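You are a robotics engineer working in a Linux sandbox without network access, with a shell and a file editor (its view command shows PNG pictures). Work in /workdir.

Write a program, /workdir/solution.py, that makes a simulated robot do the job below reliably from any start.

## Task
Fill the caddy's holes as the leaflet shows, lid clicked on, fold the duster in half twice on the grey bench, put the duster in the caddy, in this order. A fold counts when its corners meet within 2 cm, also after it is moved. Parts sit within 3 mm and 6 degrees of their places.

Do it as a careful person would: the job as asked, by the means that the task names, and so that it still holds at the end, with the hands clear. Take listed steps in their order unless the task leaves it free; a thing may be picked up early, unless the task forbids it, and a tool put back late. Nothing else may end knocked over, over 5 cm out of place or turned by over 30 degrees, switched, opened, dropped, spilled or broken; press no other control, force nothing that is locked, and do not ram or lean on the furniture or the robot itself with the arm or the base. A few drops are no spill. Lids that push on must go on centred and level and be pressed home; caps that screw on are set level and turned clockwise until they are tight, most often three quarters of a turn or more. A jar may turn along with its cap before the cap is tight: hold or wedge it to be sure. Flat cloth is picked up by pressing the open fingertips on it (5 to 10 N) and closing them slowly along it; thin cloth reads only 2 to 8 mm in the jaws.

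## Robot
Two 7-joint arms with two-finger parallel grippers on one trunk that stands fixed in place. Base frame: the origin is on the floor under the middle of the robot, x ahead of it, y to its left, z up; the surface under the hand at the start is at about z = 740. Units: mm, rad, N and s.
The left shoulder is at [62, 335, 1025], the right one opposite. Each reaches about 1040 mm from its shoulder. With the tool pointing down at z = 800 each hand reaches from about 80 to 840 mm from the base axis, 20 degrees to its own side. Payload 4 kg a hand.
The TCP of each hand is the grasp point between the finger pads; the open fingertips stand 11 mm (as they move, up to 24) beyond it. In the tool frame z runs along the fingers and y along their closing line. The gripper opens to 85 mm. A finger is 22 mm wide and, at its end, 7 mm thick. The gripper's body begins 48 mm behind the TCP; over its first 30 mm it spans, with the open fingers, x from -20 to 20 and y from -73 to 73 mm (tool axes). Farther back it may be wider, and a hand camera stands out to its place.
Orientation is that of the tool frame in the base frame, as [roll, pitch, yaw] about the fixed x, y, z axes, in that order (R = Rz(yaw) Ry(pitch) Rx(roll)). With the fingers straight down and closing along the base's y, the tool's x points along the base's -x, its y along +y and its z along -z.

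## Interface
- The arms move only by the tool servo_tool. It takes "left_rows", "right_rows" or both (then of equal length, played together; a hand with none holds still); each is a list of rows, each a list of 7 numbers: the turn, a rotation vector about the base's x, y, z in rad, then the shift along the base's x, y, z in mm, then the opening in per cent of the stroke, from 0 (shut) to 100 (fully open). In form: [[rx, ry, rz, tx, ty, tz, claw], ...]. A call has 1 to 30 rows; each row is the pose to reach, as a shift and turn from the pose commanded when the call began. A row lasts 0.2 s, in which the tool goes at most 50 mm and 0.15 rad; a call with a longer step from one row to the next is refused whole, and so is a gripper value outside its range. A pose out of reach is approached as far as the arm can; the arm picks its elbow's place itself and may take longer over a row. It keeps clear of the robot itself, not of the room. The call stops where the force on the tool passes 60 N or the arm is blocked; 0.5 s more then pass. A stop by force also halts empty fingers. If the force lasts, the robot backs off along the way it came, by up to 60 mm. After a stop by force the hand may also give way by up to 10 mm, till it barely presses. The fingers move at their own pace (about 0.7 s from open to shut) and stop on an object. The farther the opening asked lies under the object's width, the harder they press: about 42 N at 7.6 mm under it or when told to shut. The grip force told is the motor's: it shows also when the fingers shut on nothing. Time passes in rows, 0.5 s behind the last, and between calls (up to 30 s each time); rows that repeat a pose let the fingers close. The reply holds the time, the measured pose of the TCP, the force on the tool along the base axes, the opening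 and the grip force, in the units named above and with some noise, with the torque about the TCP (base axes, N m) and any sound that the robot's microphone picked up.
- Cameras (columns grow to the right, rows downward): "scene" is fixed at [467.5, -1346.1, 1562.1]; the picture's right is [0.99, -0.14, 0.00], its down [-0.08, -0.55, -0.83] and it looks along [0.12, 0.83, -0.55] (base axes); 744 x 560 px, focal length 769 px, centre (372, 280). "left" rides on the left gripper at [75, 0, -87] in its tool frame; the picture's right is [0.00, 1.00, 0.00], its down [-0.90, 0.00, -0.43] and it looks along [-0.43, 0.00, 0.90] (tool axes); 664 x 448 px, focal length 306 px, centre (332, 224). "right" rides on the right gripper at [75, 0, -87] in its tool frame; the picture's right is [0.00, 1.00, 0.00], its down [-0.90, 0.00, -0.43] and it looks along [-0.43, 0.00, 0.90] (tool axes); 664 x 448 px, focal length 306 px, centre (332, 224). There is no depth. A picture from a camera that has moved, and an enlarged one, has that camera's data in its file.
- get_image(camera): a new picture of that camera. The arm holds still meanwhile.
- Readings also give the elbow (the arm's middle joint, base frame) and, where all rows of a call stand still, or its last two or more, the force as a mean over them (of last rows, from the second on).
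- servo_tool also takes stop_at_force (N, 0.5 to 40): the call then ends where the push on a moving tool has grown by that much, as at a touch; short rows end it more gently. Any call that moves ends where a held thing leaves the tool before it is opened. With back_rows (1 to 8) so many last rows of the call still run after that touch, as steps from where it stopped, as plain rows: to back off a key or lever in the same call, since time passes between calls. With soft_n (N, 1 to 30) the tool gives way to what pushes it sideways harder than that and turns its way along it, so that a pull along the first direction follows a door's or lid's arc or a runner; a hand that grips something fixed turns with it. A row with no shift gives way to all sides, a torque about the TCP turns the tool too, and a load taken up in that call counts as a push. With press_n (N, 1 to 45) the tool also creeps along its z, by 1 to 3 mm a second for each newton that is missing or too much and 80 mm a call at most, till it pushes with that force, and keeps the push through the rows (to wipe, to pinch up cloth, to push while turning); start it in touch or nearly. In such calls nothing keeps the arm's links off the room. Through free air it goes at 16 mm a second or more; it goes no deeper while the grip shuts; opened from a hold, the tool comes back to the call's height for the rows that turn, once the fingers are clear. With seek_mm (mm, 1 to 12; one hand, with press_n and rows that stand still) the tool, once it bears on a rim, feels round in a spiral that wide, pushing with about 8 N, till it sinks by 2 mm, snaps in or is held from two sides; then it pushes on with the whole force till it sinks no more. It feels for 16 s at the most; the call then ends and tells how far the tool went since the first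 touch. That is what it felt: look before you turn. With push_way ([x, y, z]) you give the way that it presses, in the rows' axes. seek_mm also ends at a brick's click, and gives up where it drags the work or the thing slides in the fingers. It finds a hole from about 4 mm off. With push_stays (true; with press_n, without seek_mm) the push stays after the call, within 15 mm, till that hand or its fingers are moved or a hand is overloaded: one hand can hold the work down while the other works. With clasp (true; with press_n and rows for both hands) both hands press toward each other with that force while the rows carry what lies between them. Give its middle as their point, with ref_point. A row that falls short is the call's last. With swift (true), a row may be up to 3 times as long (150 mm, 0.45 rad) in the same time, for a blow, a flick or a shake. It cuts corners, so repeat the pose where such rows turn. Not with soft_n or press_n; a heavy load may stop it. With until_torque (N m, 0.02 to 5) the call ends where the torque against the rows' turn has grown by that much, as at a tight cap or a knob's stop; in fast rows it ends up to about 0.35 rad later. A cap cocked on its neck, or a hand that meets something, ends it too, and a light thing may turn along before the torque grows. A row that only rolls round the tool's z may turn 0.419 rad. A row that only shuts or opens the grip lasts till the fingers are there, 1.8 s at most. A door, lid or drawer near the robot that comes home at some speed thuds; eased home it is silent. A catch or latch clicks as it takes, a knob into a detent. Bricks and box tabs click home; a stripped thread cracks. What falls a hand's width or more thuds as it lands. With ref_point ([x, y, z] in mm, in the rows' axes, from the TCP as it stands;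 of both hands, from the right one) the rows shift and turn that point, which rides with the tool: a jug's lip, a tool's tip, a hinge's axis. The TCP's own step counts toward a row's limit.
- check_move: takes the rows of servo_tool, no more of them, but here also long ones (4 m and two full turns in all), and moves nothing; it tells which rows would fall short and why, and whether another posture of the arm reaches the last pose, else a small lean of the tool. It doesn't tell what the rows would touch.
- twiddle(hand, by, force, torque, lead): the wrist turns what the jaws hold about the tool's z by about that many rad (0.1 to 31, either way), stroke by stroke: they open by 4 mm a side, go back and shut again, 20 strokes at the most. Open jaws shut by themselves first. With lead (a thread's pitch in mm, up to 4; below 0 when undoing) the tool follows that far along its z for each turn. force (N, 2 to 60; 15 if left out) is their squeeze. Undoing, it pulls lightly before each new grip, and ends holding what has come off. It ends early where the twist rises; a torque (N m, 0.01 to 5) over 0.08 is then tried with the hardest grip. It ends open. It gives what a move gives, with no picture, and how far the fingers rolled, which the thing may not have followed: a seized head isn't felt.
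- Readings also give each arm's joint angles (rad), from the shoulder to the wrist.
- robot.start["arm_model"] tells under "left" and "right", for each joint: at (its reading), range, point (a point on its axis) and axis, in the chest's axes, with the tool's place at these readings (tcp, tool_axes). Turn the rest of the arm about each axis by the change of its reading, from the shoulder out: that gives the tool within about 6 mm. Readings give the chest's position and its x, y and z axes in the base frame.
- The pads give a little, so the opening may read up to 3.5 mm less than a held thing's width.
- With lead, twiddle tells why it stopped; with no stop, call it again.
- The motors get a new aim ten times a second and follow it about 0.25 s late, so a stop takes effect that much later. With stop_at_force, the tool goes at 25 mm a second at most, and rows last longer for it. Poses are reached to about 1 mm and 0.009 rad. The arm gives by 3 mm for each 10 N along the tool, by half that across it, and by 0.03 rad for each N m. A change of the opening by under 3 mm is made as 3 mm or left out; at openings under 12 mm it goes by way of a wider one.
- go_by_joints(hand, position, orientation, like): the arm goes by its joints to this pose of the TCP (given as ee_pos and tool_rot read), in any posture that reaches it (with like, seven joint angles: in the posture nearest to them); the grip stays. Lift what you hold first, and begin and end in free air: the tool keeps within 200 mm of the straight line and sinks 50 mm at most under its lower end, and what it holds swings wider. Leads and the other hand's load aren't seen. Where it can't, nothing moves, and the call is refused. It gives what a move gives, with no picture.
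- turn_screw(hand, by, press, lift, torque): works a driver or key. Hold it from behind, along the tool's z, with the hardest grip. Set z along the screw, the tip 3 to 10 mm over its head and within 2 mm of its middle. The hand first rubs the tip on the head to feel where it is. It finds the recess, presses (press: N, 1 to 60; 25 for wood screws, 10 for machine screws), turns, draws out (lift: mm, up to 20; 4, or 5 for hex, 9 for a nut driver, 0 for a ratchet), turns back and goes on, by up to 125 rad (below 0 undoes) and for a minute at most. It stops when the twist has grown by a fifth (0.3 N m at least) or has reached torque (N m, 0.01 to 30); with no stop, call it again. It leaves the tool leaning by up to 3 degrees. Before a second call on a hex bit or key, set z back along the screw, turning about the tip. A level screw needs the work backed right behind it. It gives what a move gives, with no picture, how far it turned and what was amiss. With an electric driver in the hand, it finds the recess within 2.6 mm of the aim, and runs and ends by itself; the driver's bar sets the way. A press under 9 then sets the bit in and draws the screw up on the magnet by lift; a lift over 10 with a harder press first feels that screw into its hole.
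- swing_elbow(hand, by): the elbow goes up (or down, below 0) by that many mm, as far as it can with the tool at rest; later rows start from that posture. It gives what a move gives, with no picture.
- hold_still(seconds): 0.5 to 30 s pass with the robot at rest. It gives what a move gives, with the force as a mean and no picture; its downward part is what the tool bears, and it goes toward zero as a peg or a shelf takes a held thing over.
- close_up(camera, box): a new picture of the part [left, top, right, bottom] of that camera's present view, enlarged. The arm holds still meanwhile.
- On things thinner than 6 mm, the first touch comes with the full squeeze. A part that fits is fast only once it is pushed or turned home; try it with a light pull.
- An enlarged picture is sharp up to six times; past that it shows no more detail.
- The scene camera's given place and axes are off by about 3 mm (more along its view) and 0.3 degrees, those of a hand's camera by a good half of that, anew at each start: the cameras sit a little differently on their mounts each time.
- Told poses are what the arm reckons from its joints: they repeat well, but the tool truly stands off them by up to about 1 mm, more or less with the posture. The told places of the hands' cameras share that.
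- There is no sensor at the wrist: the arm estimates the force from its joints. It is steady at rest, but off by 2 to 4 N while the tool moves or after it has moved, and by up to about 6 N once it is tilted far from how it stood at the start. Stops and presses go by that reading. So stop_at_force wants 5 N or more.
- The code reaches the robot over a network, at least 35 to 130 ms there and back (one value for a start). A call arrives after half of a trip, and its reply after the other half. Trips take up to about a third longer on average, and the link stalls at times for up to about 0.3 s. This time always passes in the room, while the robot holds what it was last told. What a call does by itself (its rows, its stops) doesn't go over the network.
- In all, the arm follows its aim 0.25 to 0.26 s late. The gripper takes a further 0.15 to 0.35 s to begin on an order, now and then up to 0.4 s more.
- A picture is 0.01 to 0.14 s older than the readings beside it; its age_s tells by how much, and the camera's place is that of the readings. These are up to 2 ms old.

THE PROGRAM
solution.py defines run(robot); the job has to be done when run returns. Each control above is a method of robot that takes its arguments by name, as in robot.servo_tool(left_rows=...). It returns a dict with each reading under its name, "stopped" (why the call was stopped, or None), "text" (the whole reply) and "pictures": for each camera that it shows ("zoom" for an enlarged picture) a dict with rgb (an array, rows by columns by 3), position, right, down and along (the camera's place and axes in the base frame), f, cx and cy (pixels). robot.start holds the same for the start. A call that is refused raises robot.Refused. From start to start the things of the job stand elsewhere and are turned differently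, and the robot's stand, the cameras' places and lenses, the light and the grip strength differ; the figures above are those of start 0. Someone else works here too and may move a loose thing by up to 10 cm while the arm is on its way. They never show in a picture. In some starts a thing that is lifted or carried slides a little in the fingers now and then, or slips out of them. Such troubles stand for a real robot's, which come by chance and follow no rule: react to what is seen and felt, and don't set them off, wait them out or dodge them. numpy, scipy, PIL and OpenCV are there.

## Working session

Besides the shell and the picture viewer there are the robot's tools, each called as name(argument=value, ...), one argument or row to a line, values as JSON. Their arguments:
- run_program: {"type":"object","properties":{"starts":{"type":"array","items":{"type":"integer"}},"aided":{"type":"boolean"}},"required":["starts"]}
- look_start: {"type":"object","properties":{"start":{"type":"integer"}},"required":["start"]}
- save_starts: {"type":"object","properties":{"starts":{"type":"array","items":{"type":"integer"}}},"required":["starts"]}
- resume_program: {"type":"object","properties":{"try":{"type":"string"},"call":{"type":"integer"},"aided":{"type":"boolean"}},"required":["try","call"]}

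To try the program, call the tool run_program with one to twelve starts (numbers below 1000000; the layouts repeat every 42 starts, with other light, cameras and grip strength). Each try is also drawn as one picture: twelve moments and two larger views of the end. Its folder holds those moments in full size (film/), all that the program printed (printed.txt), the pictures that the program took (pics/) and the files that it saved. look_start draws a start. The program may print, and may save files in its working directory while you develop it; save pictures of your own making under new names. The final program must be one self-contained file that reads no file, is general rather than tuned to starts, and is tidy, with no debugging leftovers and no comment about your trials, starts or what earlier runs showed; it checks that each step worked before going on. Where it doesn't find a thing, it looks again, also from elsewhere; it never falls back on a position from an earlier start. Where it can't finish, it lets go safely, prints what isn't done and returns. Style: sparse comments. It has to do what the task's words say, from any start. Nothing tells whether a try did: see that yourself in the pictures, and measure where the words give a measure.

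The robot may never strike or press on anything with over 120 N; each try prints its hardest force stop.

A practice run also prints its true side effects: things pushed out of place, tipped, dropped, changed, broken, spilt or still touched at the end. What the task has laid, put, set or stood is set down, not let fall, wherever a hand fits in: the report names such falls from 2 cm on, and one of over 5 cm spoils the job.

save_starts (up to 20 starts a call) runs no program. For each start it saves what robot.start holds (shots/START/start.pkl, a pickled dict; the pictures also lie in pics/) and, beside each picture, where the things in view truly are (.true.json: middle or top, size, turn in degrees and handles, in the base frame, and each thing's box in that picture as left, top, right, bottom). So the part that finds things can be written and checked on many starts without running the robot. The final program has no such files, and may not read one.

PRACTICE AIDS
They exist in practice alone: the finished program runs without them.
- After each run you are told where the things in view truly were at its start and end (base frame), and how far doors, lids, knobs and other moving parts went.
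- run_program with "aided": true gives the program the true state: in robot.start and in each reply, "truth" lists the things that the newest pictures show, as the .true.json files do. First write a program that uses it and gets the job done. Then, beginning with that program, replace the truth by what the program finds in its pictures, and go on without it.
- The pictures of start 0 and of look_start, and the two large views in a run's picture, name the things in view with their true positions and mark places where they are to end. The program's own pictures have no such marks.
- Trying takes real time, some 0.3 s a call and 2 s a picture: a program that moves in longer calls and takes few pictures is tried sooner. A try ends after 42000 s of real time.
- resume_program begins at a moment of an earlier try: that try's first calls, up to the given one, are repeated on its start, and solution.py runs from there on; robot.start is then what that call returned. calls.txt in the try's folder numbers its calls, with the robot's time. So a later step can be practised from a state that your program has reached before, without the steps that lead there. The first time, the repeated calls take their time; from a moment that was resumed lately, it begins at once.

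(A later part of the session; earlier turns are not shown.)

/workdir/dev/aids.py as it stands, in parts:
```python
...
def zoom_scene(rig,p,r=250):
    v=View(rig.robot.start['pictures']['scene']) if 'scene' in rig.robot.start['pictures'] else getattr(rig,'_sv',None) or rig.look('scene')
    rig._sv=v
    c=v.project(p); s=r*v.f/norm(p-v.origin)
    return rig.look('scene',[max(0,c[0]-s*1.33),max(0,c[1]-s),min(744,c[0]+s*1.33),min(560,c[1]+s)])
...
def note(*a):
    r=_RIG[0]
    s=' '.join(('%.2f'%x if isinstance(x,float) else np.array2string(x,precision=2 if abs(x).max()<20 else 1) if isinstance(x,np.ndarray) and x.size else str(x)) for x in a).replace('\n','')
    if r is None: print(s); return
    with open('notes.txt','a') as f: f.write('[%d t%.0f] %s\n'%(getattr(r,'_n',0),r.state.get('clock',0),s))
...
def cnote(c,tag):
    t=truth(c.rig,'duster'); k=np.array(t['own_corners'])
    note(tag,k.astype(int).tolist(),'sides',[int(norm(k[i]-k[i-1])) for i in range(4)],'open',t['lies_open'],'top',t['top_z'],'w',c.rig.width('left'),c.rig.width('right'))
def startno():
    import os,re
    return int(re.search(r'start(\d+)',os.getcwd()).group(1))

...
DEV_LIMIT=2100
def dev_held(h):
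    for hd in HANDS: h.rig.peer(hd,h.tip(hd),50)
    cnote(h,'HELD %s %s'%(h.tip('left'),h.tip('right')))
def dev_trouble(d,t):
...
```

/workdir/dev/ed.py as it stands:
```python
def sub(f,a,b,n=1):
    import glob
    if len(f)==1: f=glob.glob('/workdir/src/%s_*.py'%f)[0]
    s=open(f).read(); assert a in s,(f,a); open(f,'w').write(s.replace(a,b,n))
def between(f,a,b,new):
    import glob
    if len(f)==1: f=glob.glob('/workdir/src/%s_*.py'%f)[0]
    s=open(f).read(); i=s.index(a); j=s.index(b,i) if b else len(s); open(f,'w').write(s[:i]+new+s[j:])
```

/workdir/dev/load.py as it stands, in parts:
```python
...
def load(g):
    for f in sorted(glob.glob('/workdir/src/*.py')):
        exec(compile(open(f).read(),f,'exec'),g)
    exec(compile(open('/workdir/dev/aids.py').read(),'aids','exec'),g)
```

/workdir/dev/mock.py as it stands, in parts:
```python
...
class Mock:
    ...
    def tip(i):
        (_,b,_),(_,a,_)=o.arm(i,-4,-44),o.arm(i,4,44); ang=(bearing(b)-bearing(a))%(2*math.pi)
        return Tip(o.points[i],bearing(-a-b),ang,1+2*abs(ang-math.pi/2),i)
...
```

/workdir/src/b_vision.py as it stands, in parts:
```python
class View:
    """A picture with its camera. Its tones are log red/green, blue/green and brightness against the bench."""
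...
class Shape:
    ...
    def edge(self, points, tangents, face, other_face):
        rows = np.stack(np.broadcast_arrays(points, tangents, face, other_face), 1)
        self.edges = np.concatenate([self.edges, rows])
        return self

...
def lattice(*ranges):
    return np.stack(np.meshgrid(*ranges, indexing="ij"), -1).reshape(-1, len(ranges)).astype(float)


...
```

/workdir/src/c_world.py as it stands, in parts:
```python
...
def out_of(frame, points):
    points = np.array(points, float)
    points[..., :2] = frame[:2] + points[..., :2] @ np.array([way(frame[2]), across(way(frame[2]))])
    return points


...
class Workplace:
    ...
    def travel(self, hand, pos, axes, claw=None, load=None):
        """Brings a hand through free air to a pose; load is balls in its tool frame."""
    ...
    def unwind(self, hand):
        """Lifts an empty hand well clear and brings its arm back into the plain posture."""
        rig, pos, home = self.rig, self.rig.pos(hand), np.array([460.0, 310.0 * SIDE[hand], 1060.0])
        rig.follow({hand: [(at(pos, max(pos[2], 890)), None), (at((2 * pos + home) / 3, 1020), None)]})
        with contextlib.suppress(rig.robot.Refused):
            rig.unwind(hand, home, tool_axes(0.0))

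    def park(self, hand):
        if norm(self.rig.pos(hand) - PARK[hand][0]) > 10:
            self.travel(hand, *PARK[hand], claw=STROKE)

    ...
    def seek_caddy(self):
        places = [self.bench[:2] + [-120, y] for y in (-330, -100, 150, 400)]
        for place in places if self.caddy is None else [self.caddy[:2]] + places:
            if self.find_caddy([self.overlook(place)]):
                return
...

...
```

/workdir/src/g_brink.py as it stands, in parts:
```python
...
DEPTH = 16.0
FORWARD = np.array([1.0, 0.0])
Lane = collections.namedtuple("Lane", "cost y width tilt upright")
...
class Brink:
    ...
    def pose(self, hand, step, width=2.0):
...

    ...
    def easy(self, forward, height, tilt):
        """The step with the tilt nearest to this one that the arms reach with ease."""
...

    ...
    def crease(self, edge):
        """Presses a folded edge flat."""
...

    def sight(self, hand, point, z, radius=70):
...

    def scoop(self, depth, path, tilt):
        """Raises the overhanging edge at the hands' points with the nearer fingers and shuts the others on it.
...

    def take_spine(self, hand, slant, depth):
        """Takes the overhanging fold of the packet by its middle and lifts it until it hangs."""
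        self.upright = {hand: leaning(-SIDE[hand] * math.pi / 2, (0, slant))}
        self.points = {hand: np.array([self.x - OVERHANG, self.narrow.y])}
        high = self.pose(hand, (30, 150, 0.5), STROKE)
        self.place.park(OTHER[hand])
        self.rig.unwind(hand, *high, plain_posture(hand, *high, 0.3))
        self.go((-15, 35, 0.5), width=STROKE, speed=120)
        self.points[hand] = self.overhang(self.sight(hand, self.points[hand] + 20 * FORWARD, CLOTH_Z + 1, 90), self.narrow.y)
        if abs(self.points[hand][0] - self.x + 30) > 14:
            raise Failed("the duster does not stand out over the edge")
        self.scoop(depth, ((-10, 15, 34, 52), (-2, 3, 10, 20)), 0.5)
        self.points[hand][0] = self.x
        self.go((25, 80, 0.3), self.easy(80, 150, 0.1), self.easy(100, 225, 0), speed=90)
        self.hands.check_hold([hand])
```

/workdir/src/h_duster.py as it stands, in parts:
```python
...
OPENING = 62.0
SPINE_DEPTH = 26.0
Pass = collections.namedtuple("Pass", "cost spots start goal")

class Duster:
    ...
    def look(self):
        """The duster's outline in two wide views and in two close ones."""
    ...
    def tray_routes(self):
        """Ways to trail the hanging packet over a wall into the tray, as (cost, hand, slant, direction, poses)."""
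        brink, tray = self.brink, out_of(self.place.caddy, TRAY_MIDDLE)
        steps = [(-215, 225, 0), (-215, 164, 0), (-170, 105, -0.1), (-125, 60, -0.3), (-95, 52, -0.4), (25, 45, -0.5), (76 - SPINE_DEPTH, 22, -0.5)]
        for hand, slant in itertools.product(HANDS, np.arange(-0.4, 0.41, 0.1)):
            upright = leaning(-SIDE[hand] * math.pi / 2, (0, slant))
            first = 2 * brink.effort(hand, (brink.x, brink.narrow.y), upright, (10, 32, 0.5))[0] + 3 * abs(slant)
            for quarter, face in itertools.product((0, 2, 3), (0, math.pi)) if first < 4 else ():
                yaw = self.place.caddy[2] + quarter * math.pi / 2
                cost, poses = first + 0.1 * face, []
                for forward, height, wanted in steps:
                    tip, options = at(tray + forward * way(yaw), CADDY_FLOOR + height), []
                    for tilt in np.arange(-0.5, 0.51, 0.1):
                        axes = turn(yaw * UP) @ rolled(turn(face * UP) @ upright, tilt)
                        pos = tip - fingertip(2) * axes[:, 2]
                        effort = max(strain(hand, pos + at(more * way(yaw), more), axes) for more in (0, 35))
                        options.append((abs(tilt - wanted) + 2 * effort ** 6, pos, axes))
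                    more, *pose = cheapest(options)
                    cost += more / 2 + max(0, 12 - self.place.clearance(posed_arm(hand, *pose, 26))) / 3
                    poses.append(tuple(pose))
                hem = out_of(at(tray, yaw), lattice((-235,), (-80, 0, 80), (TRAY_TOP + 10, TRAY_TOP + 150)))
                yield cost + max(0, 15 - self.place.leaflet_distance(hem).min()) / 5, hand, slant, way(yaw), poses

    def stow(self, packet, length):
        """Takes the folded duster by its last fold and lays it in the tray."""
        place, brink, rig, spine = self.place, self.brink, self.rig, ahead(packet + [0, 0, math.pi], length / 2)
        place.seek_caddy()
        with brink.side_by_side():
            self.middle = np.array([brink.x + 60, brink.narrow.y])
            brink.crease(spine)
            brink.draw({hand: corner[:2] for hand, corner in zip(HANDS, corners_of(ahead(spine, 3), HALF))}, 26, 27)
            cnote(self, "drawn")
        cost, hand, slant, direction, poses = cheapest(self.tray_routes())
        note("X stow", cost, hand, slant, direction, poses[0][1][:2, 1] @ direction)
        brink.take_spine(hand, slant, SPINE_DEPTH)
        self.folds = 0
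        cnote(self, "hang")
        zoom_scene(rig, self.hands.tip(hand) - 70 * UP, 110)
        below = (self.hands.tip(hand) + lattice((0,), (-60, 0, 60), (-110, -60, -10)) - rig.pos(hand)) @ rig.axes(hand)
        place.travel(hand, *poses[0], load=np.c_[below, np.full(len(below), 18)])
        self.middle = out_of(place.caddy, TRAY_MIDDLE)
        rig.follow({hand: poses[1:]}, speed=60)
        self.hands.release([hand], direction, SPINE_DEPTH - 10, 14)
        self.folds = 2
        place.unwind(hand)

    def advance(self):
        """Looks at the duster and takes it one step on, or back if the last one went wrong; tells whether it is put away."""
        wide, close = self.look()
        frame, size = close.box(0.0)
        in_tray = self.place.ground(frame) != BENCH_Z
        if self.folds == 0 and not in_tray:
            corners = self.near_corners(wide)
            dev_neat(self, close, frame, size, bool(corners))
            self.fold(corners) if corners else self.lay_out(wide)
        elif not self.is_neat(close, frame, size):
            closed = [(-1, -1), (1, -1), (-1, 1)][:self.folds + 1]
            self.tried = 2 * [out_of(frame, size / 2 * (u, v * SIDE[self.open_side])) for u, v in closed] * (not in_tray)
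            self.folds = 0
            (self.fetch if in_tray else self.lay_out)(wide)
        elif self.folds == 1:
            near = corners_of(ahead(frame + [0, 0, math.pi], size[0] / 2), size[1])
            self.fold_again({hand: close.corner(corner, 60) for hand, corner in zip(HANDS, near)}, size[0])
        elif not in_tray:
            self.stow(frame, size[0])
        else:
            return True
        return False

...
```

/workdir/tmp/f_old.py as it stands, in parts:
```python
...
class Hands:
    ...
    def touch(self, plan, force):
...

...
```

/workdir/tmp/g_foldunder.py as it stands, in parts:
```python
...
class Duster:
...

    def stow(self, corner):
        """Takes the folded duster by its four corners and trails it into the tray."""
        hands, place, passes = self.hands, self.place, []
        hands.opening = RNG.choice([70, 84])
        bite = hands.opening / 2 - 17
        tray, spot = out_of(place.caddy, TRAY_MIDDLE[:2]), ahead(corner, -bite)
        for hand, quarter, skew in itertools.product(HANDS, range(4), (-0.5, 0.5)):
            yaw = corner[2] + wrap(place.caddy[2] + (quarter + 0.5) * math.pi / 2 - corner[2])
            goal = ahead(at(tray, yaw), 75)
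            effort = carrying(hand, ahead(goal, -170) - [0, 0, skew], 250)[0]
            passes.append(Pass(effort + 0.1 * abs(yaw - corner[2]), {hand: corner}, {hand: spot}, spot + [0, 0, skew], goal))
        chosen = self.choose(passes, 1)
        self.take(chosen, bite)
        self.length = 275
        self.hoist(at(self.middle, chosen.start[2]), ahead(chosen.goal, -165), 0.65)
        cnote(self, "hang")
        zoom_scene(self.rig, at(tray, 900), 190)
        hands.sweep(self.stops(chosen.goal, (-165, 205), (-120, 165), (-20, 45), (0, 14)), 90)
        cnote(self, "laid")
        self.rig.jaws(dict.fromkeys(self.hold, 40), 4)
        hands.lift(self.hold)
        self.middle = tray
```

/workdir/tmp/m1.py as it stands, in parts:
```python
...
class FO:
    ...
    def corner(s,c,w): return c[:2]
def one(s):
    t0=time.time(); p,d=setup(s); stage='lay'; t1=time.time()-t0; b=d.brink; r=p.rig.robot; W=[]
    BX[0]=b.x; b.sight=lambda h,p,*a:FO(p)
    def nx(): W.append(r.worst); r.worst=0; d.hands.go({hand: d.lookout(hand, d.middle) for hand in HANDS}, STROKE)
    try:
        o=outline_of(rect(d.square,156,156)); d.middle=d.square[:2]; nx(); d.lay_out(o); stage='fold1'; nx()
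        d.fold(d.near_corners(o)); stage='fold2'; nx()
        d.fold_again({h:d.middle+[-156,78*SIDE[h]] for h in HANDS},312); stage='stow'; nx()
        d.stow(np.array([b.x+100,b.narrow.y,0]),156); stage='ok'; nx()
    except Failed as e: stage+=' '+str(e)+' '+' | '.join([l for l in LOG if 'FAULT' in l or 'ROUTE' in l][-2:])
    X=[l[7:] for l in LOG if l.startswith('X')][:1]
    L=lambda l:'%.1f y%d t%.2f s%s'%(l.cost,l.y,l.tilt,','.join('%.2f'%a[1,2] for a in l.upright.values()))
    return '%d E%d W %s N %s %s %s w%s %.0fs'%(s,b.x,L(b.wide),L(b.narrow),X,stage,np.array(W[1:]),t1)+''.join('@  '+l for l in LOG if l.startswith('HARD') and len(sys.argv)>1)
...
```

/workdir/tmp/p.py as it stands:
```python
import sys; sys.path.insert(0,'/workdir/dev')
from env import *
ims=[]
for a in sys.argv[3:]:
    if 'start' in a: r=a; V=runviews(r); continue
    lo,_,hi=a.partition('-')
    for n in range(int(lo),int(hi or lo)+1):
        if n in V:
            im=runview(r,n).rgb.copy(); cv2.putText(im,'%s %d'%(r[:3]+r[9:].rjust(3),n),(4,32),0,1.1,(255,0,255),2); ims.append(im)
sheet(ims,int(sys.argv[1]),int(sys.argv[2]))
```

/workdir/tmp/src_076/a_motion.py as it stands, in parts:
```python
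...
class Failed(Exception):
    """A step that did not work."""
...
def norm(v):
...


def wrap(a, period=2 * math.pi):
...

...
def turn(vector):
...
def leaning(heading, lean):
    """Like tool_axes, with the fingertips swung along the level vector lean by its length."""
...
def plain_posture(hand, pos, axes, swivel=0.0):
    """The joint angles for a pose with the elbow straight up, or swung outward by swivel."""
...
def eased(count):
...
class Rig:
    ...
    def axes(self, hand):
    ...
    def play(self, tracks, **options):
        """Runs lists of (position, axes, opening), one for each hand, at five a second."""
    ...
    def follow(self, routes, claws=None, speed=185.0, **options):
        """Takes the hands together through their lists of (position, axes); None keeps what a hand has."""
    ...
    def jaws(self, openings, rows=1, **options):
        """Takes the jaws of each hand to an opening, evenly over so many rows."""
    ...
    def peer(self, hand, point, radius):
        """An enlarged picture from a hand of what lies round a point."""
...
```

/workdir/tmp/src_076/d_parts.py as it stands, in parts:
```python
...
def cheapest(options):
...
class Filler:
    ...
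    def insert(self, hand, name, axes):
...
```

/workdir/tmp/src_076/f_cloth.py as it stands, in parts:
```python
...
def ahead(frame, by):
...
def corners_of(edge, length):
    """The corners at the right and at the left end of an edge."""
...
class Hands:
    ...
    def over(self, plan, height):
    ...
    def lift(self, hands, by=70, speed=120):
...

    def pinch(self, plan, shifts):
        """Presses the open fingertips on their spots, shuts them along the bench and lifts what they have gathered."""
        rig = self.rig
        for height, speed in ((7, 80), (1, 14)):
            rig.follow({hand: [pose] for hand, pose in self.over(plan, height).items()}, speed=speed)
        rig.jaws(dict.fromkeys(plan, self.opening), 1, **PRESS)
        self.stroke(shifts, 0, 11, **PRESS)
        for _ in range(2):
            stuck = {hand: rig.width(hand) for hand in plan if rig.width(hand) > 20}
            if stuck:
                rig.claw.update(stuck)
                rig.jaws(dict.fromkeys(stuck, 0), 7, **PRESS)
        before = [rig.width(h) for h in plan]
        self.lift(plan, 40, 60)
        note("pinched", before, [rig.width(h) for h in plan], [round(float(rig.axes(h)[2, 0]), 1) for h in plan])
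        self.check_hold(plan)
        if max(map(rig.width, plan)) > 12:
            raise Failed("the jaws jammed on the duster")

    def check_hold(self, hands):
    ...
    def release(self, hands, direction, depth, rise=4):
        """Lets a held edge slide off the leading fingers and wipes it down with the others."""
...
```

View /workdir/tmp/a.png

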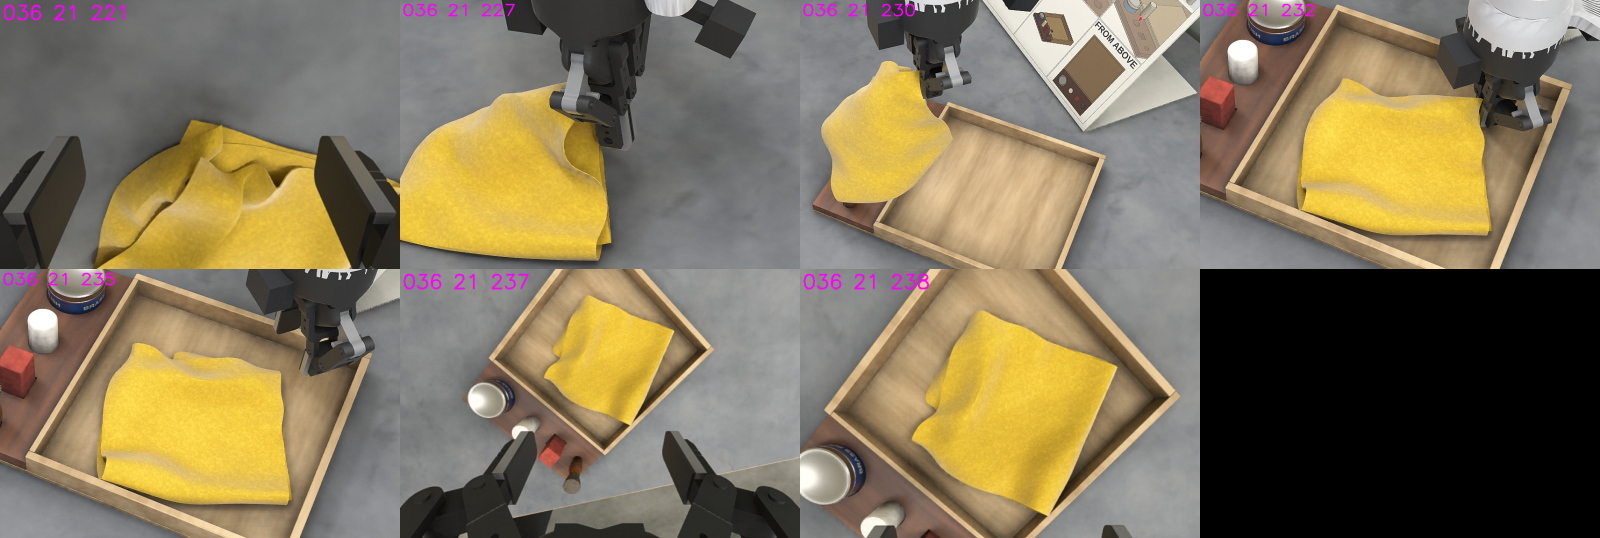

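```bash
cd /workdir && python3 - <<'E'
import sys; sys.path.insert(0,'dev')
from ed import *
between('g','    def take_spine(',None,'''    def present(self, corner):
        """Turns the packet under the open fingertips until this corner of it stands out over the edge."""
        rig, hands = self.rig, self.hands
        start = ahead(corner, -92)
        goal = np.array([self.x - CORNER_OVERHANG + 92, self.narrow.y, start[2] + wrap(math.pi - start[2])])
        hands.opening = STROKE
        plan = cheapest([hands.plan({hand: start + QUARTER}, {hand: goal + QUARTER}) for hand in HANDS])[1]
        if plan is None:
            raise Failed("no hand gets at the duster")
        (hand, (spot, axes)), = plan.items()
        hands.go({**PARK, **hands.over(plan, 70)}, STROKE)
        hands.touch(plan, 4, LIGHT_PRESS)
        offset, turned = rig.pos(hand) - at(start, 0), goal + [45, 0, 0]
        rows = [start + t * (turned - start) for t in eased(30)] + [turned + t * (goal - turned) for t in [*eased(8), 1]]
        spins = [turn((row[2] - start[2]) * UP) for row in rows]
        rig.play({hand: [(at(row, 0) + spin @ offset, spin @ axes, STROKE) for row, spin in zip(rows, spins)]}, **LIGHT_PRESS)
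        hands.lift([hand], 120)

    def take_corner(self, hand, slant):
        """Takes the overhanging corner of the packet, all layers of it, and lifts it until the packet hangs."""
        self.upright = {hand: leaning(-SIDE[hand] * math.pi / 2, (0, slant))}
        self.points = {hand: np.array([self.x - CORNER_OVERHANG, self.narrow.y])}
        high = self.pose(hand, (30, 150, 0.5), STROKE)
        self.place.park(OTHER[hand])
        self.rig.unwind(hand, *high, plain_posture(hand, *high, 0.3))
        self.go((-15, 35, 0.5), width=STROKE, speed=120)
        outline = self.sight(hand, self.points[hand] + 20 * FORWARD, CLOTH_Z + 1, 90)
        near = outline.points[np.linalg.norm(outline.points - self.points[hand], axis=1) < 60]
        if abs(near[:, 0].min(initial=self.x) - self.x + CORNER_OVERHANG) > 12:
            raise Failed("the duster does not stand out over the edge")
        self.points[hand] = np.array([near[:, 0].min(), ((near @ [-1, 1]).max() - (near @ [-1, -1]).max()) / 2])
        note("corner", self.x, self.points[hand])
        self.scoop(CORNER_DEPTH, ((-16, 0, 20, 36), (-2, 0, 2, 9)), 0.5)
        dev_held(self.hands)
        self.points[hand][0] = self.x
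        self.go((15, 80, 0.3), self.easy(70, 170, 0.1), self.easy(110, 270, 0), speed=90)
        self.hands.check_hold([hand])
''')
sub('g','FORWARD =','CORNER_OVERHANG = 26.0\nCORNER_DEPTH = 26.0\nQUARTER = np.array([0, 0, math.pi / 2])\nFORWARD =')
sub('f','''    def pinch(self, plan, shifts):''','''    def touch(self, plan, thickness, press):
        for height, speed in ((thickness + 6, 80), (thickness, 14)):
            self.rig.follow({hand: [pose] for hand, pose in self.over(plan, height).items()}, speed=speed)
        self.rig.jaws(dict.fromkeys(plan, self.opening), 1, **press)

    def pinch(self, plan, shifts):''')
sub('f','''        for height, speed in ((7, 80), (1, 14)):
            rig.follow({hand: [pose] for hand, pose in self.over(plan, height).items()}, speed=speed)
        rig.jaws(dict.fromkeys(plan, self.opening), 1, **PRESS)
''','''        self.touch(plan, 1, PRESS)
''')
between('h','        steps = [(-215, 225, 0)','        for hand, slant in','''        steps = [(-190, 270, 0), (-190, 228, 0), (-140, 200, 0), (-60, 125, -0.1), (35, 50, -0.3), (98 - CORNER_DEPTH, 18, -0.4)]
''')
sub('h','itertools.product((0, 2, 3), (0, math.pi))','itertools.product((0.5, 1.5, 2.5, 3.5), (0, math.pi))')
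sub('h','first + 0.1 * face, []','first + 0.1 * face + 3 * (quarter < 2), []')
sub('h','lattice((-235,), (-80, 0, 80)','lattice((-210,), (-80, 0, 80)')
between('h','    def stow(self','    def advance(','''    def stow(self, corner):
        """Takes the folded duster by its open corner and lays it in the tray."""
        place, brink, rig = self.place, self.brink, self.rig
        brink.present(corner)
        self.middle = np.array([brink.x + 80, brink.narrow.y])
        place.seek_caddy()
        cnote(self, "drawn")
        cost, hand, slant, direction, poses = cheapest(self.tray_routes())
        note("X stow", cost, hand, slant, direction, poses[0][1][:2, 1] @ direction)
        brink.take_corner(hand, slant)
        self.folds = 0
        cnote(self, "hang")
        zoom_scene(rig, self.hands.tip(hand) - 90 * UP, 130)
        below = (self.hands.tip(hand) + lattice((0,), (-50, 0, 50), (-170, -110, -50)) - rig.pos(hand)) @ rig.axes(hand)
        place.travel(hand, *poses[0], load=np.c_[below, np.full(len(below), 25)])
        self.middle = out_of(place.caddy, TRAY_MIDDLE)
        rig.follow({hand: poses[1:]}, speed=70)
        zoom_scene(rig, at(self.middle, 760), 130)
        self.hands.release([hand], direction, CORNER_DEPTH - 10, 10)
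        self.folds = 2
        place.unwind(hand)

''')
sub('h','self.stow(frame, size[0])','''corner = corners_of(ahead(frame, size[0] / 2), size[1])[self.open_side == "left"]
            self.stow(at(close.corner(corner, 40), corner[2]))''')
sub('h','SPINE_DEPTH = 26.0\n','')
sub('tmp/m1.py',"d.stow(np.array([b.x+100,b.narrow.y,0]),156)","b.sight=lambda h,p,*a:FO(p); d.stow(np.array([b.x+165,b.narrow.y+78*SIDE[d.open_side],SIDE[d.open_side]*.785]))")
sub('dev/aids.py','''def dev_held(h):
    for hd in HANDS: h.rig.peer(hd,h.tip(hd),50)''','''def dev_held(h):
    for hd in HANDS:
        if h.rig.claw[hd]<3: h.rig.peer(hd,h.tip(hd),50)''')
sub('dev/aids.py',"getattr(rig,'_sv',None) or rig.look('scene')","View(_pickle.load(open('/workdir/shots/%d/start.pkl'%(startno()%42),'rb'))['pictures']['scene'])")
E
python3 tmp/m1.py | sed 's/ W .*\] / /' | awk '{printf "%s; ", $0}' | cut -c1-1500; python3 tmp/m1.py 4 0
```

```text
0 E415 2s; 1 E215 1s; 2 E465 1s; 3 E215 1s; 4 E365 2s; 5 E315 2s; 6 E315 2s; 7 E265 1s; 8 E415 1s; 9 E215 1s; 10 E315 2s; 11 E415 1s; 12 E265 2s; 13 E365 1s; 14 E415 1s; 15 E465 1s; 16 E315 2s; 17 E315 1s; 18 E215 1s; 19 E265 2s; 20 E365 1s; 21 E315 2s; 22 E365 1s; 23 E315 1s; 24 E365 1s; 25 E415 2s; 26 E365 2s; 27 E315 1s; 28 E365 2s; 29 E265 2s; 30 E365 2s; 31 E265 1s; 32 E265 2s; 33 E465 1s; 34 E315 2s; 35 E415 2s; 36 E315 1s; 37 E315 2s; 38 E315 1s; 39 E215 1s; 40 E365 1s; 41 E365 2s; 
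4 E365 W 0.9 y0 t0.50 s0.20,-0.20 N 0.0 y0 t0.50 s0.00,0.00 ['2.33 [575.4 157. 1.3] 1'] ok w[0.8 0.7 1.2 0.8] 2s
0 E415 W 0.4 y0 t0.50 s0.09,-0.09 N 0.0 y0 t0.50 s0.00,0.00 ['2.68 [625.4 157. 1.3] 1'] ok w[1. 0.9 1.2 0.3] 2s
```

resume_program(
  try="076_start4",
  call=221,
  aided=true,
)

```text
start 4: the program ran to its end; ended at 546 s after 47 calls; force stops 0; side effects: none; picture: runs/078_start4/film.png
truly, at the start (base frame, mm): wooden caddy middle [634.0, -503.0, 757.0], turned -108.0 degrees; blue polish can middle [481.0, -99.0, 761.0], turned 99.0 degrees; white lime stick middle [486.0, 37.0, 768.0], turned 179.0 degrees; red rouge bar middle [405.0, -40.0, 771.0], turned 70.0 degrees; dabbing brush middle [422.0, -107.0, 781.0], turned 86.0 degrees; can lid middle [472.0, 186.0, 745.0], turned -57.0 degrees; duster middle [658.0, 51.0, 763.0], its own corners [[698.0, 135.0, 741.0], [663.0, 59.0, 741.0], [596.0, -84.0, 741.0], [603.0, 71.0, 749.0]], 19% lying open; grey bench top [725.0, -180.0, 740.0], turned -90.0 degrees; caddy top [674.0, -516.0, 746.0], turned -108.0 degrees; leaflet middle [853.0, -110.0, 873.0], turned -94.0 degrees
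truly, at the end (base frame, mm): wooden caddy middle [634.0, -502.0, 757.0], turned -109.0 degrees; blue polish can middle [552.0, -396.0, 767.0], turned 83.0 degrees; white lime stick middle [530.0, -458.0, 774.0], turned -98.0 degrees; red rouge bar middle [513.0, -505.0, 777.0], turned -109.0 degrees; dabbing brush middle [498.0, -549.0, 788.0], turned -63.0 degrees; can lid middle [552.0, -396.0, 786.0], turned -30.0 degrees; duster middle [665.0, -518.0, 749.0], its own corners [[646.0, -421.0, 749.0], [634.0, -428.0, 754.0], [635.0, -420.0, 747.0], [633.0, -426.0, 748.0]], 27% lying open; grey bench top [725.0, -180.0, 740.0], turned -90.0 degrees; caddy top [674.0, -516.0, 746.0], turned -109.0 degrees; leaflet middle [853.0, -110.0, 873.0], turned -94.0 degrees
2:15 3:14
```

```bash
cd /workdir && cut -c1-220 runs/078_start4/notes.txt | tail -14;  python3 tmp/p.py 3 520 078_start4 246-268
```

```text
[232 t460] INSPECT 2 [516.4  68.3] [453.9  -4.6   0.1] [159.  160.6] 15.84
[232 t460] NEAT 2 [159.  160.6] 0.96 True gap 15.84
[241 t482] caddy [ 633.5 -501.2    4.4] 0.53
[241 t482] drawn [[346, 20, 743], [347, 6, 752], [340, 9, 740], [345, 4, 741]] sides [16, 16, 14, 7] open 0.27 top 766.00 w 85.10 85.10
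[241 t482] X stow 1.62 right 0.10 [-0.44  0.9 ] -0.88
[244 t489] corner 364.20 [341.2   3.8]
[247 t502] scooped [2.6]
[248 t502] HELD [384.3 510.3 939.6] [369.1   3.7 756.9] [[362, 20, 771], [361, 6, 772], [361, 9, 770], [362, 5, 769]] sides [15, 14, 3, 4] open 0.25 top 772.00 w 85.10 2.60
[249 t506] hang [[476, 21, 1026], [476, 7, 1027], [475, 10, 1026], [475, 6, 1024]] sides [15, 14, 3, 4] open 0.10 top 1027.00 w 85.10 2.60
[262 t535] LOOK 2 area 0.25 [[646, -421, 749], [634, -428, 754], [635, -420, 747], [633, -426, 748]] sides [13, 14, 10, 6] open 0.27 top 767.00 w 85.10 85.10
[262 t535] box [164.1 157.5] 0.95
[262 t535] CHECKPOINT f3_2
[268 t546] INSPECT 3 [ 638.8 -430.1] [ 668.  -522.3   -0.5] [164.1 157.5] 14.76
[268 t546] NEAT 3 [164.1 157.5] 0.95 False gap 14.76
```

View /workdir/tmp/a.png

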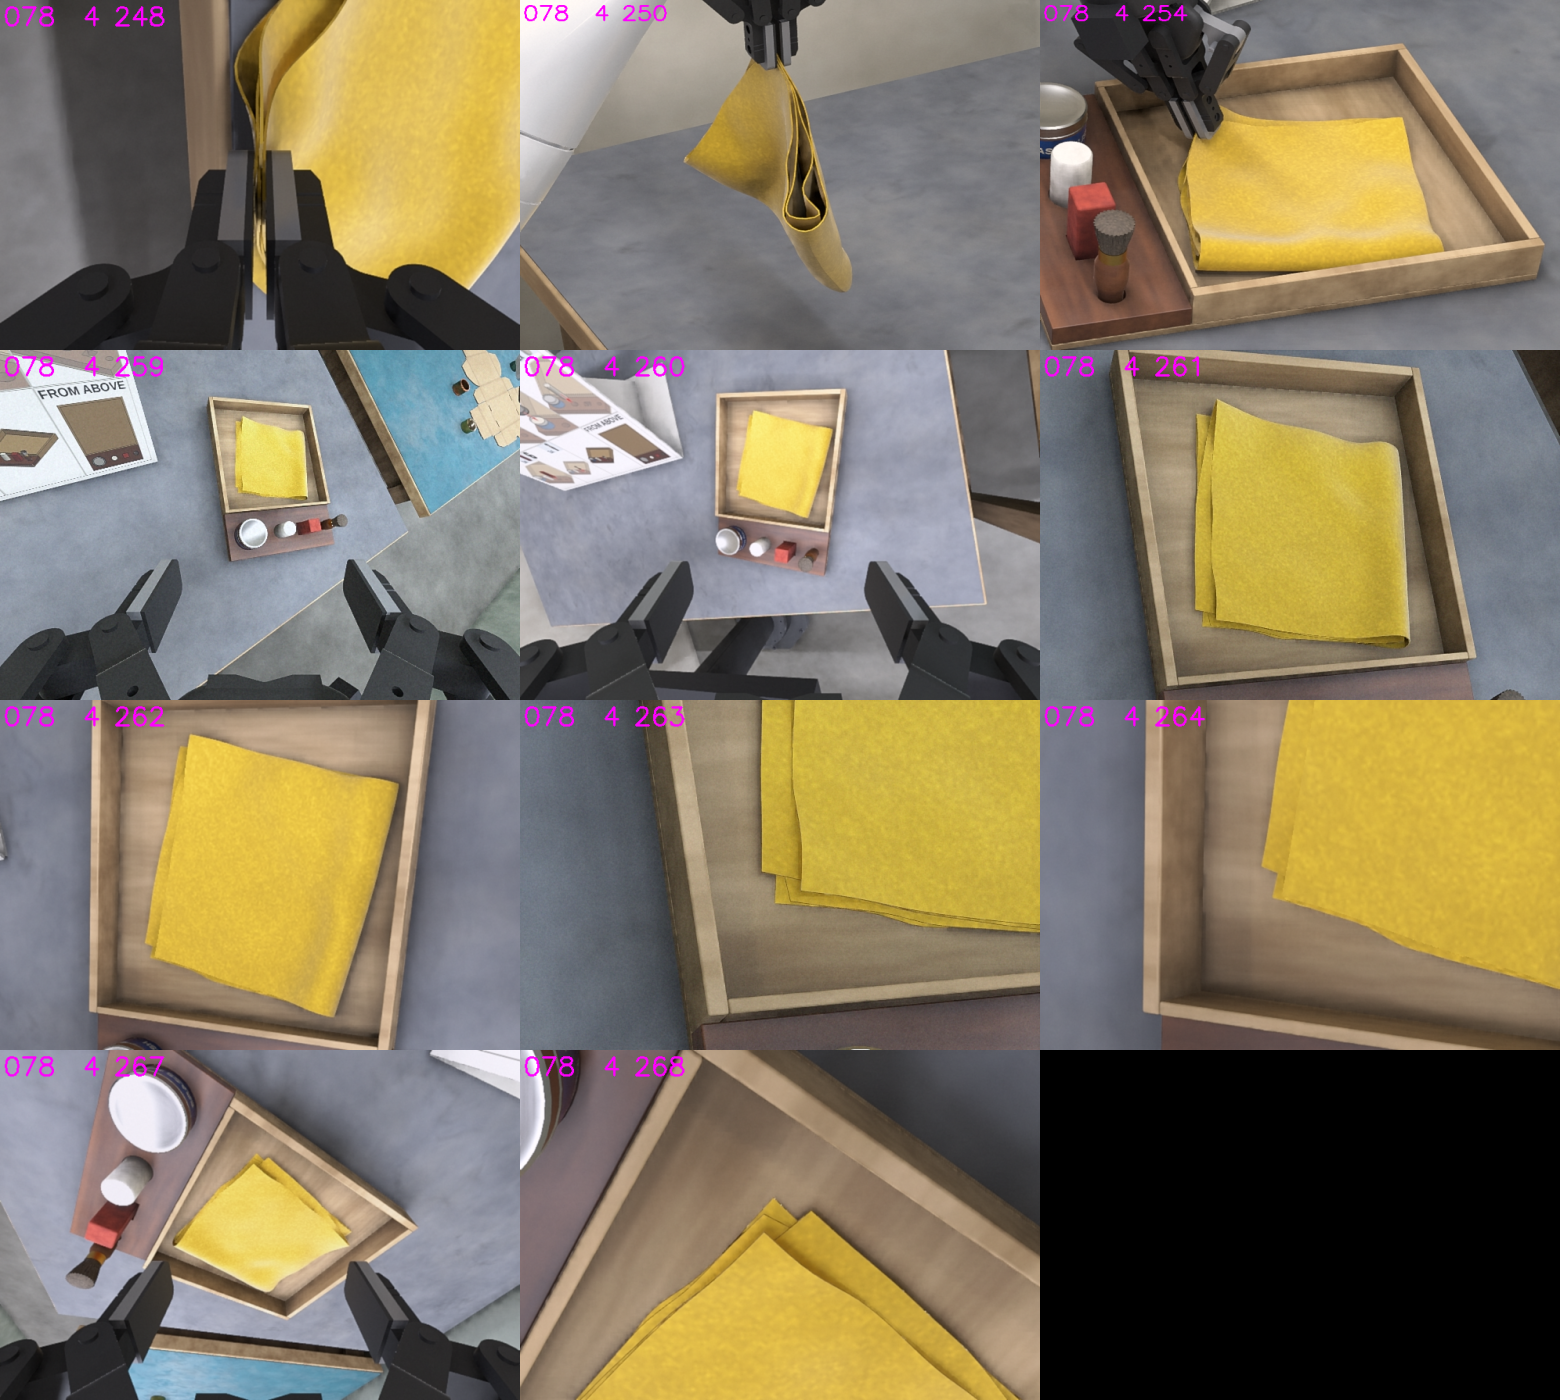

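```bash
cd /workdir && sed -i 's/(98 - CORNER_DEPTH, 18/(102 - CORNER_DEPTH, 18/' src/h_duster.py && python3 - <<'E'
import sys; sys.path.insert(0,'dev')
from ed import *
between('g','    def crease(','    def sight(self','')
E
for d in runs/01[89]* runs/020* runs/07[016]*; do echo -n "${d:5}: "; sed '/CHECKPOINT filled/q' $d/notes.txt | grep -a "TROUBLE\|FAILED" | sed 's/.*TROUBLE the //; s/.*FAILED/FAILED/' | cut -c1-28 | uniq -c | tr -s ' ' | tr '\n' ';'; echo; done | grep ";" ; sed '/CHECKPOINT filled/q' runs/018_start13/notes.txt | grep block; python3 tmp/p.py 4 400 018_start13 29 44 51 148 019_start28 29 44 51 76-80 020_start6 100-125
```

```text
018_start10:  1 load left the fingers;
018_start13:  1 load left the fingers; 1 lid did not click on; 1 bar did not go into its hole; 3 load left the fingers;
018_start30:  1 load left the fingers; 1 bar is not where it was; 1 bar is not in the jaws; 1 bar did not go into its hole; 1 caddy is not where it was;
018_start5:  1 load left the fingers; 1 bar is not in the jaws;
019_start28:  1 load left the fingers; 1 lid did not go into its hole; 1 load left the fingers; 1 FAILED the lid was not found;
019_start5:  1 can is not where it was; 1 can did not go into its hole;
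019_start6:  1 can is not where it was; 1 load left the fingers; 1 open can is not where it was;
020_start21:  1 load left the fingers;
020_start4:  1 brush did not go into its ho;
070_start0:  1 load left the fingers;
070_start1:  3 load left the fingers;
070_start24:  1 can is not in the jaws;
070_start7:  1 load left the fingers;
071_start0:  2 load left the fingers;
071_start15:  1 bar did not go into its hole; 1 load left the fingers; 1 caddy is not where it was;
071_start21:  1 load left the fingers;
071_start4:  1 lid is not in the jaws; 1 load left the fingers; 1 caddy is not where it was;
071_start7:  1 load left the fingers;
076_start3:  3 load left the fingers; 1 [129 t225] TROUBLE no hand c; 1 brush is not where it was; 1 load left the fingers;
076_start4:  1 load left the fingers;
076_start7:  1 load left the fingers;
[21 t34] block can [ 0.   -0.33  0.02  0.  ] 0.70 [0.7]
[131 t225] block stick [-0.47  0.19 -0.16 -1.41] 0.72 [0.72]
[148 t255] block bar [-14.3   -2.11   0.24  -0.98] 0.60 [0.6]
[221 t397] block bar [-0.38 -0.33 -0.05 -1.36] 0.73 [0.73]
[237 t421] block brush [-0.09  0.09 -0.21 -1.45] 0.69 [0.69]
```

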